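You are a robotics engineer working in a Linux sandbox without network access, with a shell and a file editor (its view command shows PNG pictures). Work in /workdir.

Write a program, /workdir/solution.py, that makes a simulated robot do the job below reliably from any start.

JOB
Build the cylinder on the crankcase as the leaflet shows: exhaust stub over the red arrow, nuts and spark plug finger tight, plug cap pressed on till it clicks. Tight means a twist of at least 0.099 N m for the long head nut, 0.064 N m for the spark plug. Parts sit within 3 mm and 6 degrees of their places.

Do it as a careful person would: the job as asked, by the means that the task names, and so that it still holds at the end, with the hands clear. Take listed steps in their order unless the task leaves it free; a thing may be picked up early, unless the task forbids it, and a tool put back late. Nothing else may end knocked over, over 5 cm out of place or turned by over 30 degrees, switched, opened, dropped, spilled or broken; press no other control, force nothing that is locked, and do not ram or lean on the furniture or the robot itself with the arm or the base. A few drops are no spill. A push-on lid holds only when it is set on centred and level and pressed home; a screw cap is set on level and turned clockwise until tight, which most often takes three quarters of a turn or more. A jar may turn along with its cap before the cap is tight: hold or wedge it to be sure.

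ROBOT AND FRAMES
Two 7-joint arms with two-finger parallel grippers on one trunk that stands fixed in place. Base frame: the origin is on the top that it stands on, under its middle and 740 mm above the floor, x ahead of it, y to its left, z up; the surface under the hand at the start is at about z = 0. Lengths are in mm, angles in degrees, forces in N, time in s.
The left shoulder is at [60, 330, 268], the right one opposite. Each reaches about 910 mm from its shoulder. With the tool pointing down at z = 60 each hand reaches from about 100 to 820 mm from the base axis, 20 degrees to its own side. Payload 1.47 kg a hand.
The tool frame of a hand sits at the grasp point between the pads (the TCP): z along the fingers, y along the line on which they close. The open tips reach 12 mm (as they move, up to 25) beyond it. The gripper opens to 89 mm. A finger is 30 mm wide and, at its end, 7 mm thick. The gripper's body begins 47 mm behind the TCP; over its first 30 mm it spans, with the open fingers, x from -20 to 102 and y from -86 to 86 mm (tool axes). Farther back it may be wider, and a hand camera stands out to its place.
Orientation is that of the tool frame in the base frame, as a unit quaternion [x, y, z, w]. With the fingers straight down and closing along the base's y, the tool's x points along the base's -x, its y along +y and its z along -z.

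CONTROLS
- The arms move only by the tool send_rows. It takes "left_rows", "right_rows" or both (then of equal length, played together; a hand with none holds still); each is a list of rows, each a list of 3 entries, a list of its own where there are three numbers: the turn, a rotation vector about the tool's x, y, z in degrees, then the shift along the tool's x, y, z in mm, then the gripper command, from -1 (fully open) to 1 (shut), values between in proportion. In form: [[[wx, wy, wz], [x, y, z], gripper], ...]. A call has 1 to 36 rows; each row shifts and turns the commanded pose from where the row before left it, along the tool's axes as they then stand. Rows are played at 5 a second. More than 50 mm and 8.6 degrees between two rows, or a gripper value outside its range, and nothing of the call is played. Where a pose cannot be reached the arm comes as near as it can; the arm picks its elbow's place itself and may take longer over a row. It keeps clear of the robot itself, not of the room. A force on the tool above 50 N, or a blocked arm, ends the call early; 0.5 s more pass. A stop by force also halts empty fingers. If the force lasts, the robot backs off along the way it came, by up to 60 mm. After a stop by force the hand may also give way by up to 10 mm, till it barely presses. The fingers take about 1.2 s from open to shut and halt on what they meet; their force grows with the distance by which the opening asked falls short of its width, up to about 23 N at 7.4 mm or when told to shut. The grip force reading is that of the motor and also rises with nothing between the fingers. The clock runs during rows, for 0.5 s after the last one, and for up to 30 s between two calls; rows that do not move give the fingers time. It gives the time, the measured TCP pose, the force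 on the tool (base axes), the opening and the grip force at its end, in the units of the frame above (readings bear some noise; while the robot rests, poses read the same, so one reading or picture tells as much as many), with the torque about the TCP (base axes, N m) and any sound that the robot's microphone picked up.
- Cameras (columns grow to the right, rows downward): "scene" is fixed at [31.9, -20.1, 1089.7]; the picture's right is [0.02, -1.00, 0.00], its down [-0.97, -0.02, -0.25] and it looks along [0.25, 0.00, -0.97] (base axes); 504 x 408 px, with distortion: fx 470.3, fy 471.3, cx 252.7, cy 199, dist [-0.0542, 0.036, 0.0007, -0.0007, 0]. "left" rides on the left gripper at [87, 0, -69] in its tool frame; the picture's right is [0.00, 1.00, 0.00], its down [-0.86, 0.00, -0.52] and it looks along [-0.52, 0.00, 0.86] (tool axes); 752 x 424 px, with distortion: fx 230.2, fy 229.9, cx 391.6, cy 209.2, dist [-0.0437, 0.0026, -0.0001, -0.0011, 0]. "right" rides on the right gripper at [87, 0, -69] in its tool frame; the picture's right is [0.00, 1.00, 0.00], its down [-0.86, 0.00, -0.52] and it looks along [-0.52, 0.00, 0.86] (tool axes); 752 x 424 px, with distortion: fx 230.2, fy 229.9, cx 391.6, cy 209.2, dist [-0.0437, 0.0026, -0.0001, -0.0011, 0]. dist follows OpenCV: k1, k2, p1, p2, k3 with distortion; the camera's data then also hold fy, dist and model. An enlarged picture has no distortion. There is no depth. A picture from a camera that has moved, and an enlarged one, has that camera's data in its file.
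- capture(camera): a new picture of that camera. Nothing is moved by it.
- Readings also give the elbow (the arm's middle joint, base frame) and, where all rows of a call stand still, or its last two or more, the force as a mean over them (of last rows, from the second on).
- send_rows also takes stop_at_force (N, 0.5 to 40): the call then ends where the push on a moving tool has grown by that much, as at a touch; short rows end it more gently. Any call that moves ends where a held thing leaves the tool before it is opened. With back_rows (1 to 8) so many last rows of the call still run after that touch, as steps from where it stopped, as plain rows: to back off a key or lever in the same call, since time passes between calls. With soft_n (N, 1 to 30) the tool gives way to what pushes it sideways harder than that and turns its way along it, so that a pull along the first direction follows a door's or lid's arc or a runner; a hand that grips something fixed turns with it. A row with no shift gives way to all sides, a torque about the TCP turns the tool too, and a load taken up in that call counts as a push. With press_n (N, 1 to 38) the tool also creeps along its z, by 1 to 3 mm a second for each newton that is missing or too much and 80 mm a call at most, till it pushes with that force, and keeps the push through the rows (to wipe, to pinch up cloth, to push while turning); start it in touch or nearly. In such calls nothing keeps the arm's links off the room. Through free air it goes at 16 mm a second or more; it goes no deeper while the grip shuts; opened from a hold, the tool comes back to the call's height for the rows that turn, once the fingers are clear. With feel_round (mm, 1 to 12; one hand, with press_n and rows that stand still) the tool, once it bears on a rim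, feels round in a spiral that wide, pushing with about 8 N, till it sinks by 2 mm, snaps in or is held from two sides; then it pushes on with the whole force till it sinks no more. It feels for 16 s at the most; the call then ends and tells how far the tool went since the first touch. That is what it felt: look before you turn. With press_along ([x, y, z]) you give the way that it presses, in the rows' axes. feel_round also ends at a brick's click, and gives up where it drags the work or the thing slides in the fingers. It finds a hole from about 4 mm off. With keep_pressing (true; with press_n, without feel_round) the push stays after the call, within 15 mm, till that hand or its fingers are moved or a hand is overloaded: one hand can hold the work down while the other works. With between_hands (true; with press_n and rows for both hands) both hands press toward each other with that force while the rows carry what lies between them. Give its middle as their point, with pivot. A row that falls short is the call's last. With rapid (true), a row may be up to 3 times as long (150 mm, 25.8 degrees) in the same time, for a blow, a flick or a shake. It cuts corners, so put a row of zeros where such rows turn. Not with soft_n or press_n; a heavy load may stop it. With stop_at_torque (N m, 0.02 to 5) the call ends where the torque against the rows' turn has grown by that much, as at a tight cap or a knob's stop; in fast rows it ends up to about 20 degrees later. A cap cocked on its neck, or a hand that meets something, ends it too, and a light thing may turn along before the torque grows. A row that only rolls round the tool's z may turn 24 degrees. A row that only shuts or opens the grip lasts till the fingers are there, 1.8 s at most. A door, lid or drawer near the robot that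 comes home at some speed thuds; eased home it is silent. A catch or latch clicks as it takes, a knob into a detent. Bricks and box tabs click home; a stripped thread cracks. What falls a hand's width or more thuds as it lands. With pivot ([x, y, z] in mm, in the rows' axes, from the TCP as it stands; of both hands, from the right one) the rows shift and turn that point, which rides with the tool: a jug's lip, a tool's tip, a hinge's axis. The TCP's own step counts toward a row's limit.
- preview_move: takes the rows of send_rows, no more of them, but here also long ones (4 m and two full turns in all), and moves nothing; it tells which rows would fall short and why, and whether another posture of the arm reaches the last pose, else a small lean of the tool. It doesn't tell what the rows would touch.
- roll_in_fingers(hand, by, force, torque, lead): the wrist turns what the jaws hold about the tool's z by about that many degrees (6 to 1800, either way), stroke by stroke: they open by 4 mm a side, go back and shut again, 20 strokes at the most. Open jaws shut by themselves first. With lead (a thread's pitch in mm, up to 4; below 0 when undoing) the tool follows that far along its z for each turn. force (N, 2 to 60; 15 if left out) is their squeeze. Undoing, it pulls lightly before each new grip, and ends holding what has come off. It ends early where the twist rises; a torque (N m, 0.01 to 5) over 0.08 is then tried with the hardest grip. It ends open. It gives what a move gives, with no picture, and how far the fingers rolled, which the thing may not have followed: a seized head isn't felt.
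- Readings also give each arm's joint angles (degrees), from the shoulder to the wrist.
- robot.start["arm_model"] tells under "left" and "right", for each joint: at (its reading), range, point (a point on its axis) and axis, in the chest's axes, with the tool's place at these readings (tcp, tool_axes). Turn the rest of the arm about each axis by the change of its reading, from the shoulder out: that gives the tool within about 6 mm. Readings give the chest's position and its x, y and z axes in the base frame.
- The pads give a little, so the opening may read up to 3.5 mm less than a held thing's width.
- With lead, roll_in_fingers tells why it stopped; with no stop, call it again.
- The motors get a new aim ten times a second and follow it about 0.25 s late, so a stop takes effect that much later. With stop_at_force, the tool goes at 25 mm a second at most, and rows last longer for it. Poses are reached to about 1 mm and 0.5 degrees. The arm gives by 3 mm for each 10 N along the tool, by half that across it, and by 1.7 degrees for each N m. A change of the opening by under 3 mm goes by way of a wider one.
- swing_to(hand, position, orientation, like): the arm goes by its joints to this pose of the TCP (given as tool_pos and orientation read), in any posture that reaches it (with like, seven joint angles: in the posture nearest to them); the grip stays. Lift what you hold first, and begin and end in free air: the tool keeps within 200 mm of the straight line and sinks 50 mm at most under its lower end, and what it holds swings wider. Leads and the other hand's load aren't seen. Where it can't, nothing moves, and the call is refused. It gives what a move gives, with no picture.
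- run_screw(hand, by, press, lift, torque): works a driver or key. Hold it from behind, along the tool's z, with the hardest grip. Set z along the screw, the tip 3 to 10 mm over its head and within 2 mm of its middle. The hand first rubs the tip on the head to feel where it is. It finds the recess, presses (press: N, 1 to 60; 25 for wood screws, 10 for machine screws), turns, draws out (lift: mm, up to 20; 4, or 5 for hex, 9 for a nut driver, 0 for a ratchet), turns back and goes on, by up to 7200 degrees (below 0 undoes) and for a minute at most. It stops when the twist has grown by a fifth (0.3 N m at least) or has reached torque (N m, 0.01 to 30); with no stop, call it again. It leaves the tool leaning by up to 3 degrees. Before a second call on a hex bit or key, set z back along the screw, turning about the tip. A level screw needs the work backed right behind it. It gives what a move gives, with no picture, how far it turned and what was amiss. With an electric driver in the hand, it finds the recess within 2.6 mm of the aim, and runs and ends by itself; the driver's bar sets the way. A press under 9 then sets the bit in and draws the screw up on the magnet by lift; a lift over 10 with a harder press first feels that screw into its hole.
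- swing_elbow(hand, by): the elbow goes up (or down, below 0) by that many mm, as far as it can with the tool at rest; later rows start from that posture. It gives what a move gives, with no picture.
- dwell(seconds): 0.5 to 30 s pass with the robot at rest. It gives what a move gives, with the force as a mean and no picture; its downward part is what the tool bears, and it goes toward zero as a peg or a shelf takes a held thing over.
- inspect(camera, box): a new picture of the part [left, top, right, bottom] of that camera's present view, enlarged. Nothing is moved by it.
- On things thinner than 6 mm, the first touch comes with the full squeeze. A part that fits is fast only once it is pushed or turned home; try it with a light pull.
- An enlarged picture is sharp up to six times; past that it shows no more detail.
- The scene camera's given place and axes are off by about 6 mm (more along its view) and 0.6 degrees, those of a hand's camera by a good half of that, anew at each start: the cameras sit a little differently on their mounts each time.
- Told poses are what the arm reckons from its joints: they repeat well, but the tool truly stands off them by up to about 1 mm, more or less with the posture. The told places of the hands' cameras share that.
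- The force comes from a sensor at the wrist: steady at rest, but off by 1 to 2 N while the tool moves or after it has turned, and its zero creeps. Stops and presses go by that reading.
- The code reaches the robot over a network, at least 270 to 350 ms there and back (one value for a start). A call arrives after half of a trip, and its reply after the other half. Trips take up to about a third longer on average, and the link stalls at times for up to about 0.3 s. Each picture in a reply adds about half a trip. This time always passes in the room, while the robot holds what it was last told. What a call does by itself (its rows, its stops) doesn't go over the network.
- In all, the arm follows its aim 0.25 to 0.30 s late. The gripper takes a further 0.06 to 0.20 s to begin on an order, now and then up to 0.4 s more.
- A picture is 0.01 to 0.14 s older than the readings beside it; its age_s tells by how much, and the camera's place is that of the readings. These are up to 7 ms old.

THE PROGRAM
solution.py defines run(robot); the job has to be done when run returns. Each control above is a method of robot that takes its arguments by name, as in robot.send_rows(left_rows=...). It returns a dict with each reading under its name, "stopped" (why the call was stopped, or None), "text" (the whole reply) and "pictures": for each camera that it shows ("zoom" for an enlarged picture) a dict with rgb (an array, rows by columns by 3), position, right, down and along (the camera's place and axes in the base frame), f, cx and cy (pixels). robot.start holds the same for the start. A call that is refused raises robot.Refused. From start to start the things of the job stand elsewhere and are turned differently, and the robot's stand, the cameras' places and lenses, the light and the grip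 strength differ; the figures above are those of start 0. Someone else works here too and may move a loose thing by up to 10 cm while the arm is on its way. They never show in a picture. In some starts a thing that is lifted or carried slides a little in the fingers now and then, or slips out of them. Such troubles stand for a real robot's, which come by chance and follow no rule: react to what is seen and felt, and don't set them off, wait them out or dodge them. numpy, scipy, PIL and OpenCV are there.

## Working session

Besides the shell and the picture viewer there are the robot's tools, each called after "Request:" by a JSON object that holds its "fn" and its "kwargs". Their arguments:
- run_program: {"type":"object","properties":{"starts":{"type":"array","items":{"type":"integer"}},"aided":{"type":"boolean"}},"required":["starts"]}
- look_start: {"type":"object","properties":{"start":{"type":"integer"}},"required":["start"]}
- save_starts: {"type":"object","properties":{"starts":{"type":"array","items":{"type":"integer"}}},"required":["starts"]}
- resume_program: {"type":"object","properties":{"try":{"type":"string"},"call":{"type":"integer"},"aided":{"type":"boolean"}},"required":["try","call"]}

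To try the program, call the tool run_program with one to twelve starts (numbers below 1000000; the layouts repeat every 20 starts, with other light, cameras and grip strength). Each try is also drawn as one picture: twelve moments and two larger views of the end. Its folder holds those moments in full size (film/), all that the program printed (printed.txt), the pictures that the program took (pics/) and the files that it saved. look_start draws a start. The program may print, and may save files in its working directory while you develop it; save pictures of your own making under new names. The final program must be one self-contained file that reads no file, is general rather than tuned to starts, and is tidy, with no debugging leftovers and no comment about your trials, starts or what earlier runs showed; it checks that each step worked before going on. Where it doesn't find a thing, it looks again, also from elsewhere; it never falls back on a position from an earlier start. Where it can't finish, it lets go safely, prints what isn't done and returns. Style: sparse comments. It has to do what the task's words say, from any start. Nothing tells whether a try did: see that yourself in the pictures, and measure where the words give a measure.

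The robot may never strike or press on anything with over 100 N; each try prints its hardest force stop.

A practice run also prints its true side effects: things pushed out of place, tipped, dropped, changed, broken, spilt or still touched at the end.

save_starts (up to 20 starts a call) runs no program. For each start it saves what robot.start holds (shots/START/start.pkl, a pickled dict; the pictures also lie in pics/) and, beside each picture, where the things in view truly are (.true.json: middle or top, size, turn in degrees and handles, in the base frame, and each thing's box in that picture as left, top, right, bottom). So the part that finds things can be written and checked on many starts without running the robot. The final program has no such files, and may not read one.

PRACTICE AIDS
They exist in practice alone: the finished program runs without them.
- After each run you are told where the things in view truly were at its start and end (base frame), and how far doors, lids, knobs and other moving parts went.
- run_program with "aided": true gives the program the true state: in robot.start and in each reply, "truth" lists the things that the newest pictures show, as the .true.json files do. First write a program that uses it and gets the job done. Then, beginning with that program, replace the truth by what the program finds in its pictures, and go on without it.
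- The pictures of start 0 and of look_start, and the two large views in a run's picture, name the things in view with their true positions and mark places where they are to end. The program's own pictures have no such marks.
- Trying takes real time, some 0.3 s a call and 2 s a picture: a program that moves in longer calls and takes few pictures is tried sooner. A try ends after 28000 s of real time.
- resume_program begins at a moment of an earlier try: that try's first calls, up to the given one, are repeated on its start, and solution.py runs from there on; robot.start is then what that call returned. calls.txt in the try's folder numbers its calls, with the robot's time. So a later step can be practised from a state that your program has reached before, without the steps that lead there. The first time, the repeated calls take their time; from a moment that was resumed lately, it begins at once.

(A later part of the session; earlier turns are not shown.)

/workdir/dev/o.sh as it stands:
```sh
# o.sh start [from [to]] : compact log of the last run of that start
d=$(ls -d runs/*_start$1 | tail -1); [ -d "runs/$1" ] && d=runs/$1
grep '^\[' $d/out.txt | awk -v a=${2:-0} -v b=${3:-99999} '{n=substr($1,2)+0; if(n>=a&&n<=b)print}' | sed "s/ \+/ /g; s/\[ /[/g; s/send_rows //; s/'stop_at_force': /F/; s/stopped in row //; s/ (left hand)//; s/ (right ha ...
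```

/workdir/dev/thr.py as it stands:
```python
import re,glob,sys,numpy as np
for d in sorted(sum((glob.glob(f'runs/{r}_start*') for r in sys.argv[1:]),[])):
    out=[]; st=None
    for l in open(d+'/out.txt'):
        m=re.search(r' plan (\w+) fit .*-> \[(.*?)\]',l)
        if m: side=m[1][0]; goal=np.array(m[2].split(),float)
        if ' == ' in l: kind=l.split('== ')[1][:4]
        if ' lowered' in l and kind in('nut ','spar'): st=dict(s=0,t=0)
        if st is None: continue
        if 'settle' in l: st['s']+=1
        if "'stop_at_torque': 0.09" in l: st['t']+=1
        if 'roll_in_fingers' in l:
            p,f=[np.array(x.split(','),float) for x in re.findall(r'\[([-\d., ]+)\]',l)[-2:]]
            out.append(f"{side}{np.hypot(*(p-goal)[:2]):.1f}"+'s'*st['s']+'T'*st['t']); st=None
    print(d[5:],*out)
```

Request:
{"fn": "run_program", "kwargs": {"starts": [300,301,303,304,306,307,309,311,313,316,317,319], "aided": true}}

```text
start 300: the program ran to its end; ended at 1510 s after 491 calls; force stops 0; side effects: none; picture: runs/033_start300/film.png
truly, at the start (base frame, mm): green base gasket middle [233.0, 295.0, 18.0], turned -90.0 degrees; black cylinder barrel middle [359.0, 160.0, 43.0], turned -90.0 degrees; copper head gasket middle [360.0, 295.0, 18.0], turned -90.0 degrees; cylinder head middle [233.0, 173.0, 22.0], turned 122.0 degrees; hollow dowel middle [150.0, 40.0, 7.0], turned -176.0 degrees; hollow dowel middle [363.0, 17.0, 17.0], turned -82.0 degrees; head washer middle [210.0, -140.0, 18.0], turned -90.0 degrees; head washer middle [210.0, -195.0, 18.0], turned -90.0 degrees; head washer middle [210.0, -250.0, 18.0], turned -90.0 degrees; head washer middle [210.0, -305.0, 18.0], turned -90.0 degrees; long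 head nut middle [142.0, -271.0, 7.0], turned 82.0 degrees; long head nut middle [307.0, -322.0, 20.0], turned 155.0 degrees; long head nut middle [457.0, -356.0, 7.0], turned 87.0 degrees; long head nut middle [413.0, -17.0, 20.0], turned 122.0 degrees; spark plug middle [138.0, -126.0, 32.0], turned 120.0 degrees; red plug cap middle [332.0, -173.0, 38.0], turned 31.0 degrees
truly, at the end (base frame, mm): green base gasket middle [249.0, -10.0, 73.0], turned -90.0 degrees; black cylinder barrel middle [241.0, -9.0, 106.0], turned -90.0 degrees; copper head gasket middle [249.0, -9.0, 140.0], turned 180.0 degrees; cylinder head middle [249.0, -10.0, 152.0], turned 90.0 degrees; hollow dowel middle [220.0, 19.0, 72.0], turned -59.0 degrees; head washer middle [220.0, 19.0, 165.0], turned -76.0 degrees; head washer middle [278.0, -38.0, 165.0], turned -76.0 degrees; head washer middle [277.0, 19.0, 165.0], turned -75.0 degrees; head washer middle [220.0, -38.0, 165.0], turned -75.0 degrees; long head nut middle [278.0, 19.0, 176.0], turned 161.0 degrees; long head nut middle [278.0, -39.0, 176.0], turned -113.0 degrees; long head nut middle [220.0, -39.0, 176.0], turned -6.0 degrees; long head nut middle [220.0, 19.0, 176.0], turned -164.0 degrees; spark plug middle [249.0, -10.0, 173.0], turned 136.0 degrees; red plug cap middle [249.0, -10.0, 196.0], turned 30.0 degrees; crankcase stand middle [249.0, -10.0, 93.0], turned -90.0 degrees
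the fingers missed the dowel; trying again
The cylinder is built.

start 301: the program ran to its end; ended at 1299 s after 422 calls; force stops 0; side effects: none; picture: runs/033_start301/film.png
truly, at the start (base frame, mm): green base gasket middle [283.0, 245.0, 18.0], turned -90.0 degrees; black cylinder barrel middle [441.0, 55.0, 43.0], turned 90.0 degrees; copper head gasket middle [410.0, 245.0, 18.0], turned -90.0 degrees; cylinder head middle [201.0, 124.0, 21.0], turned 117.0 degrees; hollow dowel middle [261.0, -423.0, 17.0], turned -162.0 degrees; hollow dowel middle [346.0, -235.0, 17.0], turned -34.0 degrees; head washer middle [260.0, -190.0, 18.0], turned -90.0 degrees; head washer middle [260.0, -245.0, 18.0], turned -90.0 degrees; head washer middle [260.0, -300.0, 18.0], turned -90.0 degrees; head washer middle [260.0, -355.0, 18.0], turned -90.0 degrees; long head nut middle [290.0, -255.0, 20.0], turned 167.0 degrees; long head nut middle [437.0, -243.0, 20.0], turned 124.0 degrees; long head nut middle [302.0, -165.0, 20.0], turned -81.0 degrees; long head nut middle [222.0, -204.0, 20.0], turned 114.0 degrees; spark plug middle [501.0, -301.0, 32.0], turned 160.0 degrees; red plug cap middle [453.0, -131.0, 38.0], turned 8.0 degrees
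truly, at the end (base frame, mm): green base gasket middle [300.0, -58.0, 73.0], turned -90.0 degrees; black cylinder barrel middle [293.0, -58.0, 106.0], turned -90.0 degrees; copper head gasket middle [301.0, -58.0, 140.0], turned -91.0 degrees; cylinder head middle [300.0, -58.0, 152.0], turned 90.0 degrees; hollow dowel middle [330.0, -87.0, 72.0], turned -82.0 degrees; hollow dowel middle [271.0, -29.0, 72.0], turned -30.0 degrees; head washer middle [272.0, -29.0, 165.0], turned -75.0 degrees; head washer middle [329.0, -88.0, 165.0], turned -75.0 degrees; head washer middle [330.0, -29.0, 165.0], turned -76.0 degrees; head washer middle [271.0, -87.0, 165.0], turned -63.0 degrees; long head nut middle [329.0, -30.0, 176.0], turned -142.0 degrees; long head nut middle [271.0, -87.0, 176.0], turned -99.0 degrees; long head nut middle [271.0, -29.0, 176.0], turned 18.0 degrees; long head nut middle [329.0, -88.0, 176.0], turned -74.0 degrees; spark plug middle [300.0, -58.0, 173.0], turned -148.0 degrees; red plug cap middle [300.0, -58.0, 196.0], turned 22.0 degrees
the barrel is not where it was seen; trying again
The cylinder is built.

start 303: the program ran to its end; ended at 1364 s after 445 calls; force stops 0; side effects: none; picture: runs/033_start303/film.png
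truly, at the start (base frame, mm): green base gasket middle [283.0, 395.0, 18.0], turned -90.0 degrees; black cylinder barrel middle [409.0, 260.0, 43.0], turned -90.0 degrees; copper head gasket middle [410.0, 395.0, 18.0], turned -90.0 degrees; cylinder head middle [201.0, 249.0, 21.0], turned -115.0 degrees; hollow dowel middle [359.0, -11.0, 17.0], turned 50.0 degrees; hollow dowel middle [299.0, -144.0, 17.0], turned -46.0 degrees; head washer middle [260.0, -40.0, 18.0], turned -90.0 degrees; head washer middle [260.0, -95.0, 18.0], turned -90.0 degrees; head washer middle [260.0, -150.0, 18.0], turned -90.0 degrees; head washer middle [260.0, -205.0, 18.0], turned -90.0 degrees; long head nut middle [338.0, -269.0, 20.0], turned -109.0 degrees; long head nut middle [180.0, 164.0, 10.0], turned 56.0 degrees; long head nut middle [470.0, 67.0, 20.0], turned -131.0 degrees; long head nut middle [402.0, -319.0, 7.0], turned 76.0 degrees; spark plug middle [213.0, -66.0, 42.0], turned -105.0 degrees; red plug cap middle [290.0, -263.0, 38.0], turned -79.0 degrees
truly, at the end (base frame, mm): green base gasket middle [299.0, 88.0, 73.0], turned -179.0 degrees; black cylinder barrel middle [291.0, 88.0, 106.0], turned -90.0 degrees; copper head gasket middle [300.0, 87.0, 140.0], turned -180.0 degrees; cylinder head middle [299.0, 87.0, 152.0], turned -90.0 degrees; hollow dowel middle [328.0, 59.0, 72.0], turned 40.0 degrees; hollow dowel middle [270.0, 116.0, 72.0], turned -21.0 degrees; head washer middle [270.0, 117.0, 165.0], turned -76.0 degrees; head washer middle [328.0, 59.0, 165.0], turned -91.0 degrees; head washer middle [328.0, 117.0, 165.0], turned -75.0 degrees; head washer middle [270.0, 59.0, 165.0], turned -76.0 degrees; long head nut middle [328.0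, 117.0, 176.0], turned 21.0 degrees; long head nut middle [270.0, 117.0, 176.0], turned 121.0 degrees; long head nut middle [328.0, 59.0, 176.0], turned -38.0 degrees; long head nut middle [270.0, 59.0, 176.0], turned 84.0 degrees; spark plug middle [299.0, 87.0, 173.0], turned -107.0 degrees; red plug cap middle [299.0, 87.0, 196.0], turned -49.0 degrees
The cylinder is built.

start 304: the program ran to its end; ended at 1262 s after 407 calls; force stops 0; side effects: none; picture: runs/033_start304/film.png
truly, at the start (base frame, mm): green base gasket middle [283.0, 395.0, 18.0], turned -90.0 degrees; black cylinder barrel middle [409.0, 276.0, 43.0], turned 47.0 degrees; copper head gasket middle [410.0, 395.0, 18.0], turned -90.0 degrees; cylinder head middle [248.0, 275.0, 22.0], turned -100.0 degrees; hollow dowel middle [351.0, -136.0, 17.0], turned -59.0 degrees; hollow dowel middle [172.0, -22.0, 7.0], turned -8.0 degrees; head washer middle [260.0, -40.0, 18.0], turned -90.0 degrees; head washer middle [260.0, -95.0, 18.0], turned -90.0 degrees; head washer middle [260.0, -150.0, 18.0], turned -90.0 degrees; head washer middle [260.0, -205.0, 18.0], turned -90.0 degrees; long head nut middle [437.0, 132.0, 20.0], turned -112.0 degrees; long head nut middle [382.0, -33.0, 20.0], turned 76.0 degrees; long head nut middle [381.0, -192.0, 20.0], turned 28.0 degrees; long head nut middle [432.0, -17.0, 20.0], turned 104.0 degrees; spark plug middle [419.0, -98.0, 42.0], turned -147.0 degrees; red plug cap middle [424.0, -273.0, 38.0], turned -168.0 degrees
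truly, at the end (base frame, mm): green base gasket middle [300.0, 90.0, 73.0], turned -180.0 degrees; black cylinder barrel middle [292.0, 90.0, 106.0], turned -90.0 degrees; copper head gasket middle [300.0, 90.0, 140.0], turned 179.0 degrees; cylinder head middle [299.0, 91.0, 152.0], turned -90.0 degrees; hollow dowel middle [271.0, 119.0, 72.0], turned -30.0 degrees; hollow dowel middle [328.0, 61.0, 72.0], turned -30.0 degrees; head washer middle [270.0, 119.0, 165.0], turned -73.0 degrees; head washer middle [328.0, 61.0, 165.0], turned -89.0 degrees; head washer middle [328.0, 119.0, 165.0], turned -73.0 degrees; head washer middle [270.0, 62.0, 165.0], turned -74.0 degrees; long head nut middle [329.0, 61.0, 176.0], turned -55.0 degrees; long head nut middle [271.0, 119.0, 176.0], turned 165.0 degrees; long head nut middle [271.0, 61.0, 176.0], turned 117.0 degrees; long head nut middle [329.0, 119.0, 176.0], turned -170.0 degrees; spark plug middle [299.0, 91.0, 173.0], turned -130.0 degrees; red plug cap middle [299.0, 91.0, 196.0], turned -123.0 degrees
The cylinder is built.

start 306: the program ran to its end; ended at 1421 s after 450 calls; force stops 0; side effects: none; picture: runs/033_start306/film.png
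truly, at the start (base frame, mm): green base gasket middle [283.0, 345.0, 18.0], turned -90.0 degrees; black cylinder barrel middle [433.0, 58.0, 43.0], turned -178.0 degrees; copper head gasket middle [410.0, 345.0, 18.0], turned -90.0 degrees; cylinder head middle [203.0, 192.0, 21.0], turned -61.0 degrees; hollow dowel middle [164.0, -206.0, 7.0], turned -4.0 degrees; hollow dowel middle [179.0, 30.0, 7.0], turned -66.0 degrees; head washer middle [260.0, -90.0, 18.0], turned -90.0 degrees; head washer middle [260.0, -145.0, 18.0], turned -90.0 degrees; head washer middle [260.0, -200.0, 18.0], turned -90.0 degrees; head washer middle [260.0, -255.0, 18.0], turned -90.0 degrees; long head nut middle [223.0, -221.0, 20.0], turned 165.0 degrees; long head nut middle [392.0, -311.0, 20.0], turned 84.0 degrees; long head nut middle [334.0, -264.0, 20.0], turned -177.0 degrees; long head nut middle [435.0, -274.0, 20.0], turned -110.0 degrees; spark plug middle [451.0, -83.0, 42.0], turned -67.0 degrees; red plug cap middle [464.0, -165.0, 38.0], turned -61.0 degrees
truly, at the end (base frame, mm): green base gasket middle [299.0, 41.0, 73.0], turned -89.0 degrees; black cylinder barrel middle [292.0, 40.0, 106.0], turned -90.0 degrees; copper head gasket middle [299.0, 40.0, 140.0], turned 180.0 degrees; cylinder head middle [299.0, 40.0, 152.0], turned -90.0 degrees; hollow dowel middle [270.0, 69.0, 72.0], turned 24.0 degrees; hollow dowel middle [328.0, 12.0, 72.0], turned -58.0 degrees; head washer middle [270.0, 69.0, 165.0], turned -68.0 degrees; head washer middle [328.0, 12.0, 165.0], turned -79.0 degrees; head washer middle [327.0, 70.0, 165.0], turned -105.0 degrees; head washer middle [270.0, 12.0, 165.0], turned -75.0 degrees; long head nut middle [270.0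, 70.0, 176.0], turned -109.0 degrees; long head nut middle [270.0, 12.0, 176.0], turned -156.0 degrees; long head nut middle [328.0, 12.0, 176.0], turned -41.0 degrees; long head nut middle [328.0, 70.0, 176.0], turned 23.0 degrees; spark plug middle [299.0, 40.0, 173.0], turned -57.0 degrees; red plug cap middle [299.0, 40.0, 196.0], turned -31.0 degrees
the fingers missed the dowel; trying again
The cylinder is built.

start 307: the program ran to its end; ended at 1418 s after 476 calls; force stops 0; side effects: none; picture: runs/033_start307/film.png
truly, at the start (base frame, mm): green base gasket middle [283.0, 345.0, 18.0], turned -90.0 degrees; black cylinder barrel middle [409.0, 210.0, 43.0], turned -90.0 degrees; copper head gasket middle [410.0, 345.0, 18.0], turned -90.0 degrees; cylinder head middle [251.0, 217.0, 22.0], turned 177.0 degrees; hollow dowel middle [378.0, -153.0, 17.0], turned 55.0 degrees; hollow dowel middle [172.0, -140.0, 7.0], turned -74.0 degrees; head washer middle [260.0, -90.0, 18.0], turned -90.0 degrees; head washer middle [260.0, -145.0, 18.0], turned -90.0 degrees; head washer middle [260.0, -200.0, 18.0], turned -90.0 degrees; head washer middle [260.0, -255.0, 18.0], turned -90.0 degrees; long head nut middle [297.0, -187.0, 20.0], turned 141.0 degrees; long head nut middle [353.0, -241.0, 20.0], turned 90.0 degrees; long head nut middle [412.0, 26.0, 20.0], turned 95.0 degrees; long head nut middle [262.0, -374.0, 7.0], turned -5.0 degrees; spark plug middle [150.0, -109.0, 9.0], turned -1.0 degrees; red plug cap middle [457.0, -321.0, 38.0], turned 6.0 degrees
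truly, at the end (base frame, mm): green base gasket middle [301.0, 41.0, 73.0], turned -90.0 degrees; black cylinder barrel middle [293.0, 41.0, 106.0], turned -90.0 degrees; copper head gasket middle [300.0, 41.0, 140.0], turned 180.0 degrees; cylinder head middle [301.0, 41.0, 152.0], turned -91.0 degrees; hollow dowel middle [272.0, 70.0, 72.0], turned 94.0 degrees; hollow dowel middle [330.0, 12.0, 72.0], turned -42.0 degrees; head washer middle [272.0, 70.0, 165.0], turned -75.0 degrees; head washer middle [330.0, 12.0, 165.0], turned -76.0 degrees; head washer middle [330.0, 70.0, 165.0], turned -60.0 degrees; head washer middle [272.0, 11.0, 165.0], turned -75.0 degrees; long head nut middle [330.0, 12.0, 176.0], turned -127.0 degrees; long head nut middle [330.0, 70.0, 176.0], turned -144.0 degrees; long head nut middle [272.0, 70.0, 176.0], turned -179.0 degrees; long head nut middle [272.0, 12.0, 176.0], turned -126.0 degrees; spark plug middle [301.0, 41.0, 173.0], turned 64.0 degrees; red plug cap middle [301.0, 41.0, 196.0], turned 67.0 degrees
the barrel is not where it was seen; trying again
The cylinder is built.

start 309: the program ran to its end; ended at 1681 s after 543 calls; force stops 0; side effects: none; picture: runs/033_start309/film.png
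truly, at the start (base frame, mm): green base gasket middle [283.0, 345.0, 18.0], turned -90.0 degrees; black cylinder barrel middle [437.0, 187.0, 43.0], turned -76.0 degrees; copper head gasket middle [410.0, 345.0, 18.0], turned -90.0 degrees; cylinder head middle [275.0, 210.0, 22.0], turned -90.0 degrees; hollow dowel middle [162.0, -61.0, 7.0], turned 28.0 degrees; hollow dowel middle [169.0, 117.0, 7.0], turned 162.0 degrees; head washer middle [260.0, -90.0, 18.0], turned -90.0 degrees; head washer middle [260.0, -145.0, 18.0], turned -90.0 degrees; head washer middle [260.0, -200.0, 18.0], turned -90.0 degrees; head washer middle [260.0, -255.0, 18.0], turned -90.0 degrees; long head nut middle [421.0, -332.0, 20.0], turned 100.0 degrees; long head nut middle [504.0, -168.0, 7.0], turned -91.0 degrees; long head nut middle [179.0, -248.0, 10.0], turned -99.0 degrees; long head nut middle [501.0, -110.0, 7.0], turned -86.0 degrees; spark plug middle [302.0, -305.0, 42.0], turned -23.0 degrees; red plug cap middle [287.0, -381.0, 10.0], turned -3.0 degrees
truly, at the end (base frame, mm): green base gasket middle [300.0, 41.0, 73.0], turned -90.0 degrees; black cylinder barrel middle [292.0, 41.0, 106.0], turned -91.0 degrees; copper head gasket middle [300.0, 40.0, 140.0], turned 180.0 degrees; cylinder head middle [300.0, 40.0, 152.0], turned -90.0 degrees; head washer middle [271.0, 69.0, 165.0], turned -74.0 degrees; head washer middle [329.0, 12.0, 165.0], turned -76.0 degrees; head washer middle [329.0, 69.0, 165.0], turned -52.0 degrees; head washer middle [271.0, 12.0, 165.0], turned -67.0 degrees; long head nut middle [329.0, 12.0, 176.0], turned -164.0 degrees; long head nut middle [271.0, 12.0, 176.0], turned -22.0 degrees; long head nut middle [271.0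, 70.0, 176.0], turned 2.0 degrees; long head nut middle [329.0, 70.0, 176.0], turned -8.0 degrees; spark plug middle [300.0, 40.0, 173.0], turned -15.0 degrees; red plug cap middle [300.0, 40.0, 196.0], turned -79.0 degrees; crankcase stand middle [300.0, 41.0, 93.0], turned -90.0 degrees; cylinder parts board middle [345.0, 40.0, 12.0], turned -90.0 degrees
The cylinder is built.

start 311: the program ran to its end; ended at 1486 s after 488 calls; force stops 0; side effects: none; picture: runs/033_start311/film.png
truly, at the start (base frame, mm): green base gasket middle [283.0, 345.0, 18.0], turned -90.0 degrees; black cylinder barrel middle [442.0, 191.0, 43.0], turned -12.0 degrees; copper head gasket middle [410.0, 345.0, 18.0], turned -90.0 degrees; cylinder head middle [196.0, 221.0, 20.0], turned 164.0 degrees; hollow dowel middle [322.0, -92.0, 17.0], turned 162.0 degrees; hollow dowel middle [292.0, -292.0, 17.0], turned 8.0 degrees; head washer middle [260.0, -90.0, 18.0], turned -90.0 degrees; head washer middle [260.0, -145.0, 18.0], turned -90.0 degrees; head washer middle [260.0, -200.0, 18.0], turned -90.0 degrees; head washer middle [260.0, -255.0, 18.0], turned -90.0 degrees; long head nut middle [242.0, 138.0, 20.0], turned -38.0 degrees; long head nut middle [442.0, 53.0, 20.0], turned -49.0 degrees; long head nut middle [489.0, -295.0, 10.0], turned -62.0 degrees; long head nut middle [198.0, -146.0, 7.0], turned -46.0 degrees; spark plug middle [223.0, -279.0, 42.0], turned -40.0 degrees; red plug cap middle [222.0, -218.0, 38.0], turned -160.0 degrees
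truly, at the end (base frame, mm): green base gasket middle [300.0, 41.0, 73.0], turned -90.0 degrees; black cylinder barrel middle [293.0, 41.0, 106.0], turned -90.0 degrees; copper head gasket middle [300.0, 41.0, 140.0], turned -179.0 degrees; cylinder head middle [300.0, 41.0, 152.0], turned -91.0 degrees; hollow dowel middle [272.0, 70.0, 72.0], turned 143.0 degrees; hollow dowel middle [330.0, 12.0, 72.0], turned 39.0 degrees; head washer middle [271.0, 69.0, 165.0], turned -75.0 degrees; head washer middle [329.0, 12.0, 165.0], turned -75.0 degrees; head washer middle [329.0, 69.0, 165.0], turned -60.0 degrees; head washer middle [271.0, 12.0, 165.0], turned -76.0 degrees; long head nut middle [271.0, 70.0, 176.0], turned 28.0 degrees; long head nut middle [329.0, 12.0, 176.0], turned 47.0 degrees; long head nut middle [329.0, 70.0, 176.0], turned 26.0 degrees; long head nut middle [271.0, 12.0, 176.0], turned 145.0 degrees; spark plug middle [300.0, 41.0, 173.0], turned -17.0 degrees; red plug cap middle [300.0, 41.0, 196.0], turned -130.0 degrees
The cylinder is built.

start 313: the program ran to its end; ended at 1498 s after 494 calls; force stops 0; side effects: none; picture: runs/033_start313/film.png
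truly, at the start (base frame, mm): green base gasket middle [283.0, 345.0, 18.0], turned -90.0 degrees; black cylinder barrel middle [362.0, 206.0, 43.0], turned -1.0 degrees; copper head gasket middle [410.0, 345.0, 18.0], turned -90.0 degrees; cylinder head middle [205.0, 228.0, 21.0], turned -102.0 degrees; hollow dowel middle [413.0, -367.0, 7.0], turned 56.0 degrees; hollow dowel middle [491.0, -269.0, 7.0], turned -39.0 degrees; head washer middle [260.0, -90.0, 18.0], turned -90.0 degrees; head washer middle [260.0, -145.0, 18.0], turned -90.0 degrees; head washer middle [260.0, -200.0, 18.0], turned -90.0 degrees; head washer middle [260.0, -255.0, 18.0], turned -90.0 degrees; long head nut middle [421.0, 87.0, 20.0], turned -61.0 degrees; long head nut middle [433.0, -194.0, 20.0], turned 41.0 degrees; long head nut middle [465.0, -54.0, 20.0], turned 134.0 degrees; long head nut middle [365.0, -281.0, 20.0], turned -70.0 degrees; spark plug middle [411.0, 46.0, 42.0], turned 36.0 degrees; red plug cap middle [182.0, -307.0, 10.0], turned 92.0 degrees
truly, at the end (base frame, mm): green base gasket middle [300.0, 41.0, 73.0], turned -91.0 degrees; black cylinder barrel middle [293.0, 40.0, 106.0], turned -90.0 degrees; copper head gasket middle [301.0, 40.0, 140.0], turned 179.0 degrees; cylinder head middle [300.0, 41.0, 152.0], turned -90.0 degrees; hollow dowel middle [329.0, 11.0, 72.0], turned 134.0 degrees; hollow dowel middle [271.0, 70.0, 72.0], turned 7.0 degrees; head washer middle [271.0, 70.0, 165.0], turned -76.0 degrees; head washer middle [329.0, 12.0, 165.0], turned -76.0 degrees; head washer middle [330.0, 69.0, 165.0], turned -61.0 degrees; head washer middle [271.0, 11.0, 165.0], turned -75.0 degrees; long head nut middle [271.0, 70.0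, 176.0], turned 13.0 degrees; long head nut middle [329.0, 69.0, 176.0], turned 129.0 degrees; long head nut middle [329.0, 11.0, 176.0], turned -132.0 degrees; long head nut middle [271.0, 12.0, 176.0], turned 69.0 degrees; spark plug middle [300.0, 41.0, 173.0], turned 47.0 degrees; red plug cap middle [300.0, 41.0, 196.0], turned 3.0 degrees
the head is not where it was seen; trying again
The cylinder is built.

start 316: the program ran to its end; ended at 1541 s after 518 calls; force stops 0; side effects: none; picture: runs/033_start316/film.png
truly, at the start (base frame, mm): green base gasket middle [233.0, 295.0, 18.0], turned -90.0 degrees; black cylinder barrel middle [279.0, 140.0, 43.0], turned 10.0 degrees; copper head gasket middle [360.0, 295.0, 18.0], turned -90.0 degrees; cylinder head middle [123.0, 155.0, 18.0], turned -19.0 degrees; hollow dowel middle [171.0, -334.0, 17.0], turned -108.0 degrees; head washer middle [210.0, -140.0, 18.0], turned -90.0 degrees; head washer middle [210.0, -195.0, 18.0], turned -90.0 degrees; head washer middle [210.0, -250.0, 18.0], turned -90.0 degrees; head washer middle [210.0, -305.0, 18.0], turned -90.0 degrees; long head nut middle [413.0, -344.0, 20.0], turned -100.0 degrees; long head nut middle [261.0, -358.0, 20.0], turned 162.0 degrees; long head nut middle [411.0, -174.0, 20.0], turned 110.0 degrees; long head nut middle [258.0, -191.0, 20.0], turned 89.0 degrees; spark plug middle [388.0, -111.0, 42.0], turned -83.0 degrees; red plug cap middle [456.0, -21.0, 21.0], turned 155.0 degrees; cylinder leaflet middle [567.0, 29.0, 133.0], turned -89.0 degrees
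truly, at the end (base frame, mm): green base gasket middle [250.0, -11.0, 73.0], turned -91.0 degrees; black cylinder barrel middle [243.0, -10.0, 106.0], turned -91.0 degrees; copper head gasket middle [251.0, -10.0, 140.0], turned -180.0 degrees; cylinder head middle [250.0, -10.0, 152.0], turned 90.0 degrees; hollow dowel middle [222.0, 19.0, 72.0], turned -97.0 degrees; head washer middle [221.0, 18.0, 165.0], turned -70.0 degrees; head washer middle [279.0, -39.0, 165.0], turned -76.0 degrees; head washer middle [280.0, 18.0, 165.0], turned -74.0 degrees; head washer middle [221.0, -39.0, 165.0], turned -75.0 degrees; long head nut middle [221.0, -39.0, 176.0], turned 54.0 degrees; long head nut middle [279.0, 19.0, 176.0], turned -112.0 degrees; long head nut middle [279.0, -39.0, 176.0], turned -159.0 degrees; long head nut middle [221.0, 19.0, 176.0], turned 178.0 degrees; spark plug middle [250.0, -10.0, 173.0], turned -70.0 degrees; red plug cap middle [250.0, -10.0, 197.0], turned 92.0 degrees; crankcase stand middle [250.0, -10.0, 93.0], turned -90.0 degrees
the nut is not where it was seen; trying again
the plug cap is not where it was seen; trying again
The cylinder is built.

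start 317: the program ran to its end; ended at 1447 s after 486 calls; force stops 0; side effects: none; picture: runs/033_start317/film.png
truly, at the start (base frame, mm): green base gasket middle [283.0, 345.0, 18.0], turned -90.0 degrees; black cylinder barrel middle [409.0, 210.0, 43.0], turned -90.0 degrees; copper head gasket middle [410.0, 345.0, 18.0], turned -90.0 degrees; cylinder head middle [172.0, 201.0, 17.0], turned -88.0 degrees; hollow dowel middle [356.0, -301.0, 17.0], turned -69.0 degrees; hollow dowel middle [204.0, -119.0, 7.0], turned -100.0 degrees; head washer middle [260.0, -90.0, 18.0], turned -90.0 degrees; head washer middle [260.0, -145.0, 18.0], turned -90.0 degrees; head washer middle [260.0, -200.0, 18.0], turned -90.0 degrees; head washer middle [260.0, -255.0, 18.0], turned -90.0 degrees; long head nut middle [196.0, -301.0, 10.0], turned -106.0 degrees; long head nut middle [451.0, 103.0, 20.0], turned 112.0 degrees; long head nut middle [342.0, -331.0, 20.0], turned 0.0 degrees; long head nut middle [177.0, -63.0, 10.0], turned -122.0 degrees; spark plug middle [513.0, -167.0, 16.0], turned 149.0 degrees; red plug cap middle [223.0, -82.0, 38.0], turned 151.0 degrees
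truly, at the end (base frame, mm): green base gasket middle [301.0, 41.0, 73.0], turned -89.0 degrees; black cylinder barrel middle [292.0, 41.0, 106.0], turned -90.0 degrees; copper head gasket middle [300.0, 42.0, 140.0], turned -179.0 degrees; cylinder head middle [301.0, 41.0, 152.0], turned -90.0 degrees; hollow dowel middle [329.0, 12.0, 72.0], turned -16.0 degrees; hollow dowel middle [271.0, 70.0, 72.0], turned -70.0 degrees; head washer middle [271.0, 70.0, 165.0], turned -75.0 degrees; head washer middle [329.0, 12.0, 165.0], turned -75.0 degrees; head washer middle [329.0, 70.0, 165.0], turned -60.0 degrees; head washer middle [271.0, 12.0, 165.0], turned -75.0 degrees; long head nut middle [271.0, 12.0, 176.0], turned -34.0 degrees; long head nut middle [329.0, 12.0, 176.0], turned -174.0 degrees; long head nut middle [329.0, 70.0, 176.0], turned 143.0 degrees; long head nut middle [271.0, 70.0, 176.0], turned -30.0 degrees; spark plug middle [301.0, 41.0, 173.0], turned 136.0 degrees; red plug cap middle [301.0, 41.0, 196.0], turned 166.0 degrees
the fingers missed the nut; trying again
The cylinder is built.

start 319: the program ran to its end; ended at 1422 s after 452 calls; force stops 0; side effects: none; picture: runs/033_start319/film.png
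truly, at the start (base frame, mm): green base gasket middle [283.0, 245.0, 18.0], turned -90.0 degrees; black cylinder barrel middle [409.0, 110.0, 43.0], turned -90.0 degrees; copper head gasket middle [410.0, 245.0, 18.0], turned -90.0 degrees; cylinder head middle [205.0, 111.0, 21.0], turned 108.0 degrees; hollow dowel middle [452.0, -36.0, 17.0], turned -155.0 degrees; hollow dowel middle [349.0, -199.0, 17.0], turned 10.0 degrees; head washer middle [260.0, -190.0, 18.0], turned -90.0 degrees; head washer middle [260.0, -245.0, 18.0], turned -90.0 degrees; head washer middle [260.0, -300.0, 18.0], turned -90.0 degrees; head washer middle [260.0, -355.0, 18.0], turned -90.0 degrees; long head nut middle [491.0, 24.0, 10.0], turned 45.0 degrees; long head nut middle [190.0, -390.0, 7.0], turned -80.0 degrees; long head nut middle [425.0, -228.0, 20.0], turned 104.0 degrees; long head nut middle [421.0, -305.0, 20.0], turned 28.0 degrees; spark plug middle [354.0, -167.0, 42.0], turned -168.0 degrees; red plug cap middle [212.0, -422.0, 38.0], turned -51.0 degrees
truly, at the end (base frame, mm): green base gasket middle [298.0, -59.0, 73.0], turned -90.0 degrees; black cylinder barrel middle [292.0, -59.0, 106.0], turned -90.0 degrees; copper head gasket middle [299.0, -58.0, 140.0], turned -90.0 degrees; cylinder head middle [298.0, -59.0, 152.0], turned 90.0 degrees; hollow dowel middle [328.0, -88.0, 72.0], turned 172.0 degrees; hollow dowel middle [270.0, -30.0, 72.0], turned 53.0 degrees; head washer middle [271.0, -30.0, 165.0], turned -75.0 degrees; head washer middle [328.0, -88.0, 165.0], turned -75.0 degrees; head washer middle [328.0, -30.0, 165.0], turned -75.0 degrees; head washer middle [270.0, -88.0, 165.0], turned -65.0 degrees; long head nut middle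 [328.0, -88.0, 176.0], turned -175.0 degrees; long head nut middle [270.0, -88.0, 176.0], turned 83.0 degrees; long head nut middle [270.0, -30.0, 176.0], turned 150.0 degrees; long head nut middle [328.0, -30.0, 176.0], turned 143.0 degrees; spark plug middle [298.0, -59.0, 173.0], turned -151.0 degrees; red plug cap middle [298.0, -59.0, 196.0], turned 38.0 degrees
the barrel is not where it was seen; trying again
The cylinder is built.
```

```bash
cd /workdir; python3 dev/thr.py 033; for d in runs/033_start*; do echo -n "${d#*start} "; grep trueup $d/out.txt | sed 's/.*trueup \[\([^]]*\)\].*/\1/' | awk '{printf "%.1f/%.1f ", sqrt($1*$1+$2*$2),$3}'; awk '/ == /{k=$4} / check /{if($5=="False") printf " %s:%s", k,$6}' $d/out.txt; echo; done; for s in 300 309 316; do grep " check" runs/033_start$s/out.txt | head -2 | cut -c1-150; done; grep -h RECOVER runs/033_start*/out.txt | grep -v "is built" | cut -c1-130
```

```text
033_start300 l0.1 l0.3T l0.5 r0.4 l0.4
033_start301 l9.5 l0.2 l0.5 r1.0 r0.5
033_start303 r0.8 r1.1 r0.5 r0.8 r1.1
033_start304 l0.4 l0.9 l0.9 l0.4 l0.8
033_start306 l0.9 r0.3 r0.4 r0.8 r1.1
033_start307 l1.0 l0.6 r0.6 r0.9 r0.4
033_start309 l0.5T r0.7 r0.6 r0.5 l0.4T
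033_start311 r8.9s r0.4 r0.4 r0.7 l0.1
033_start313 l0.9 l0.3 l0.5 r0.9 r0.3
033_start316 l0.7 l0.1 l9.1 r0.5 r0.4
033_start317 l0.9 l0.4 r0.6 l0.1 l0.4
033_start319 l0.5 l0.5 r9.1 r0.9 r0.8
300 0.4/-0.2 0.5/0.7 0.6/0.1 1.0/-0.1 0.8/0.2  base:0.5
301 0.8/0.2 0.8/-0.4 0.7/0.9 0.2/0.2 0.9/0.5  base:0.85
303 0.7/1.7 0.6/-0.4 1.4/0.3 0.4/-0.0 0.5/0.2  base:0.58
304 0.4/0.4 0.9/0.2 0.6/-0.3 0.7/-0.2 0.5/0.4  base:0.5
306 0.7/-0.2 0.8/0.5 0.4/-0.6 2.3/0.7 0.2/0.1  base:0.37
307 0.3/0.2 0.2/0.0 0.5/0.0 0.5/0.3 2.2/-0.9 
309 0.8/0.3 0.5/0.7 0.1/-0.5 1.7/0.6 0.5/0.5  base:0.85 base:0.9
311 1.5/3.2 0.1/0.7 0.2/0.6 0.4/0.2 0.4/0.3  base:0.88 base:0.91
313 0.6/0.1 0.4/0.1 0.4/-0.3 0.8/0.4 0.3/0.1  base:0.57 base:0.91
316 0.8/0.0 0.3/0.1 0.5/0.0 0.5/0.3 0.6/0.2 
317 1.3/0.5 0.8/0.1 0.6/-0.6 0.2/0.3 1.1/0.9 
319 0.5/0.3 0.4/0.1 1.4/1.4 0.6/-0.3 0.3/0.4 
[53 120s]  check v25 True 0.56 [-1.4 -1.1  0. ] y-0 t0.0 TRUE d[0.6 1.4 0. ] y30 t0
[94 235s]  check v35 True 0.76 [-0.6  0.1 -0. ] y-0 t0.0 TRUE d[0.7 1.5 0. ] y-113 t0
[54 123s]  check v26 True 0.51 [-0.1 -1.2  0. ] y0 t0.0 TRUE d[ 1.1 -0.9  0. ] y114 t0
[68 164s]  check v29 True 0.47 [-1.1 -0.9 -0. ] y0 t0.0 TRUE d[ 1.  -1.1  0. ] y-144 t0
[82 172s]  check v27 True 0.55 [-1.3 -0.8 -0. ] y-0 t0.0 TRUE d[0.4 0.7 0. ] y-1 t0
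[112 282s]  check v31 True 0.53 [-0.4 -1.3  0. ] y0 t0.0 TRUE d[-0.8  0.6  0. ] y-45 t0
[62 146s] RECOVER the fingers missed the dowel; trying again [140.1  37.6  31.6] y0 t179.8 0.0 [ 38.5   7.7  37.7 148.3 -11.2  26.
[112 261s] RECOVER the barrel is not where it was seen; trying again [432.3  14.1 128.6] y-180 t179.8 42.2 [  41.7   13.8    1.1  
[48 111s] RECOVER the fingers missed the dowel; trying again [ 163.8 -207.    31.8] y-60 t179.9 0.0 [ 56.3  33.1  24.5 109.7 -20. 
[99 242s] RECOVER the barrel is not where it was seen; trying again [419.4 110.2 128.9] y-0 t179.8 42.3 [ 40.4  24.5  11.9 101.9  
[165 385s] RECOVER the head is not where it was seen; trying again [256.1 213.  124.2] y78 t169.3 az-1 37.9 [ 50.2  27.2  26.8 102
[361 1082s] RECOVER the nut is not where it was seen; trying again [ 419.1 -273.9  112.3] y-7 t179.8 27.3 [ 13.6  -9.3  -5.  148. 
[456 1425s] RECOVER the plug cap is not where it was seen; trying again [322.5 150.2 117.3] y90 t145.0 az-90 33.9 [ 66.1  51.9   2
[294 818s] RECOVER the fingers missed the nut; trying again [ 195.  -301.1   36.2] y-15 t179.9 0.0 [ 67.6  48.1  14.2  79.9 -13.2 
[90 211s] RECOVER the barrel is not where it was seen; trying again [417.2   9.2 128.1] y180 t179.8 42.1 [  45.6   11.3   -2.   12
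```

```bash
cd /workdir && for s in 300 306 317; do grep -B2 -A6 "RECOVER the" runs/033_start$s/out.txt | grep " rec \| plan" | cut -c1-135; echo; done; W=170 sh dev/o.sh 316 355 372;  W=170 sh dev/o.sh 316 436 475
```

```text
[57 131s]  plan right fit 39.6 [140.4  38.2  31.9] y-0 t180.0 open 24 -> [270.5 -36.   96.9] y-30 t180.0 3.4s
[69 162s]  rec dowel v30 [ 158.  -288.    19.8] 0.0 None  0.2s
[69 162s]  rec dowel v30 [ 160.  -318.    19.8] 0.0 None  0.2s
[76 178s]  rec dowel v32 [150.  100.   19.8] 0.81 [140.4  96.3  -0. ] y-0 t0.0 TRUE d[ 1.6 -0.3  0. ] y-86 t0 0.1s

[45 102s]  rec dowel v23 [ 162.8 -205.4    7. ] 0.64 [ 163.6 -207.1   -0. ] y0 t0.0 TRUE d[0.4 1.1 0. ] y86 t0 0.3s
[45 102s]  plan left fit 19.01 [ 163.6 -207.1   31.9] y-60 t180.0 open 24 -> [271.4  68.   96.9] y-30 t180.0 1.6s
[55 127s]  rec dowel v26 [484.  278.   19.8] 0.0 None  0.2s
[55 127s]  rec dowel v26 [484.  300.   19.8] 0.0 None  0.2s
[55 127s]  rec dowel v26 [484.  330.   19.8] 0.0 None  0.1s
[56 127s]  rec dowel v27 [276.  -84.   19.8] 0.01 [267.4 -86.   11.9] y0 t0.0 TRUE d[-100.4  -44.   -11.9] y86 t0 0.2s
[57 127s]  rec dowel v28 [484.   76.   19.8] 0.0 None  0.3s

[291 810s]  rec nut v79 [ 196.5 -301.7   10. ] 0.87 [ 195.4 -301.1    0. ] y45 t0.0 TRUE d[ 0.6  0.1 -0. ] y-16 t0 0.2s
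[291 810s]  plan left fit 38.82 [ 195.4 -301.1   35.9] y-15 t180.0 open 27 -> [328.6  70.  201.5] y15 t180.0 1.1s
[307 850s]  rec nut v83 [ 136. -268.   24.] 0.73 [ 125.2 -269.7   -0. ] y45 t0.0 TRUE d[-0.2  0.7  0. ] y-15 t0 0.3s
[307 850s]  plan right fit 5.51 [ 342.7 -331.1   40.9] y-25 t180.0 open 27 -> [329.9  70.3 196.5] y30 t180.0 0.8s
[309 856s]  rec nut v84 [ 342.7 -331.1   20. ] 0.75 [ 342.6 -331.    10. ] y30 t0.0 TRUE d[-0.6 -0.  -0. ] y90 t0 0.2s

[355 1069s] plan right fit 0.47 [411.5 -344.4 40.9] y-7 open 27 -> [220.4 -39. 196.5] y60
[357 1073s] rec nut v73 [411.5 -344.4 20. ] 0.0 [405.5 -350.4 10. ] y-7 t0.0 T[-3.5 67.4 -0. ] y7 t0
[359 1077s] rec nut v74 [411.5 -344.4 20. ] 0.0 [405.4 -350.4 10. ] y-7 t0.0 T[-3.4 67.4 -0. ] y7 t0
[361 1082s] rec nut v75 [411.5 -344.4 20. ] 0.0 [405.5 -350.4 10. ] y-7 t0.0 T[-3.5 67.4 -0. ] y7 t0
[361 1082s] RECOVER the nut is not where it was seen; trying again [419.1 -273.9 112.3] y-7 t179.8 27.3 [13.6 -9.3 -5. 148. -1.1 41.3 16.7]
[363 1087s] relocate v76 [80. 80. 80. 77.] [249.5 -10.1 0. ] [249.4 -10. 0. ] y-0 t0.0
[366 1093s] rec nut v78 [400. -284. 24.] 0.83 [400.8 -284. 10. ] y63 t0.0 T[1.2 1. -0. ] y7 t0
[366 1093s] scan v77 missing []
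[366 1093s] plan right fit 0.47 [400.8 -284. 40.9] y3 open 27 -> [220.4 -39. 196.5] y60
[368 1100s] rec nut v79 [400.8 -284. 20. ] 0.85 [401.6 -283.3 10. ] y67 t0.0 T[0.4 0.3 -0. ] y7 t0
[368 1100s] plan right fit 0.11 [401.6 -283.3 40.9] y7 open 27 -> [220.4 -39. 196.5] y60
[372 1110s] grasped 12.9 [-0.5 0. -0. ] [18.2 -13.7 -10.6 151.8 -3.4 41.4 3.2]
[436 1384s] grasped 19.5 [-0. 0. 0.6] [33. 14.6 5. 118.7 -1.8 46.7 -140.7]
[438 1394s] > {F3} [17: touch] [363.6 112.8 52.1] [0.3 -0.1 0.6] 19.5
[440 1398s] put down [364. 84.7 19.5] y180 t65.8 az90 [77.4 22. -24. 110.3 11.7 49.9 137.6]
[440 1398s] plan right stand 5.33 [364. 117.5 54.9] y90 t145.0 az-90 open 33.6 -> [399.7 -58.7 54.4] y91 t149.2 az91
[448 1411s] rec plug cap v89 [364. 110. 30.9] 0.34 [365. 133.4 19.5] y-2 t89.1 az-92 T[0. 9.4 0.1] y-92 t90
[452 1418s] rec plug cap v90 [364. 110. 30.9] 0.37 [365.4 135.2 19.6] y-3 t87.7 az-93 T[0.2 7.6 -0.8] y-92 t90
[456 1425s] rec plug cap v91 [364. 110. 30.9] 0.34 [364.2 131. 20.8] y-1 t92.7 az-91 T[0.3 11.7 0.5] y-92 t90
[456 1425s] RECOVER the plug cap is not where it was seen; trying again [322.5 150.2 117.3] y90 t145.0 az-90 33.9 [66.1 51.9 2.1 58.7 -14.3 102.1 -21. ]
[463 1436s] relocate v92 [82. 82. 82. 80.] [249.2 -10.3 0. ] [249.4 -10.3 0. ] y-0 t0.0
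[466 1441s] rec plug cap v94 [372. 100. 48.9] 0.76 [364.3 86.8 19.2] y178 t89.7 az88 T[-1.4 0.4 0.7] y-92 t90
[466 1441s] scan v93 missing []
[466 1441s] plan right stand 4.61 [365.7 121. 40.9] y88 t155.0 az-92 open 33.6 -> [399.5 -61.4 44.4] y90 t115.3 az90
[474 1457s] rec plug cap v95 [365.4 114.6 19.3] 0.86 [362.7 87.7 19.9] y178 t90.2 az88 T[0.3 -0.4 0.1] y-92 t90
```

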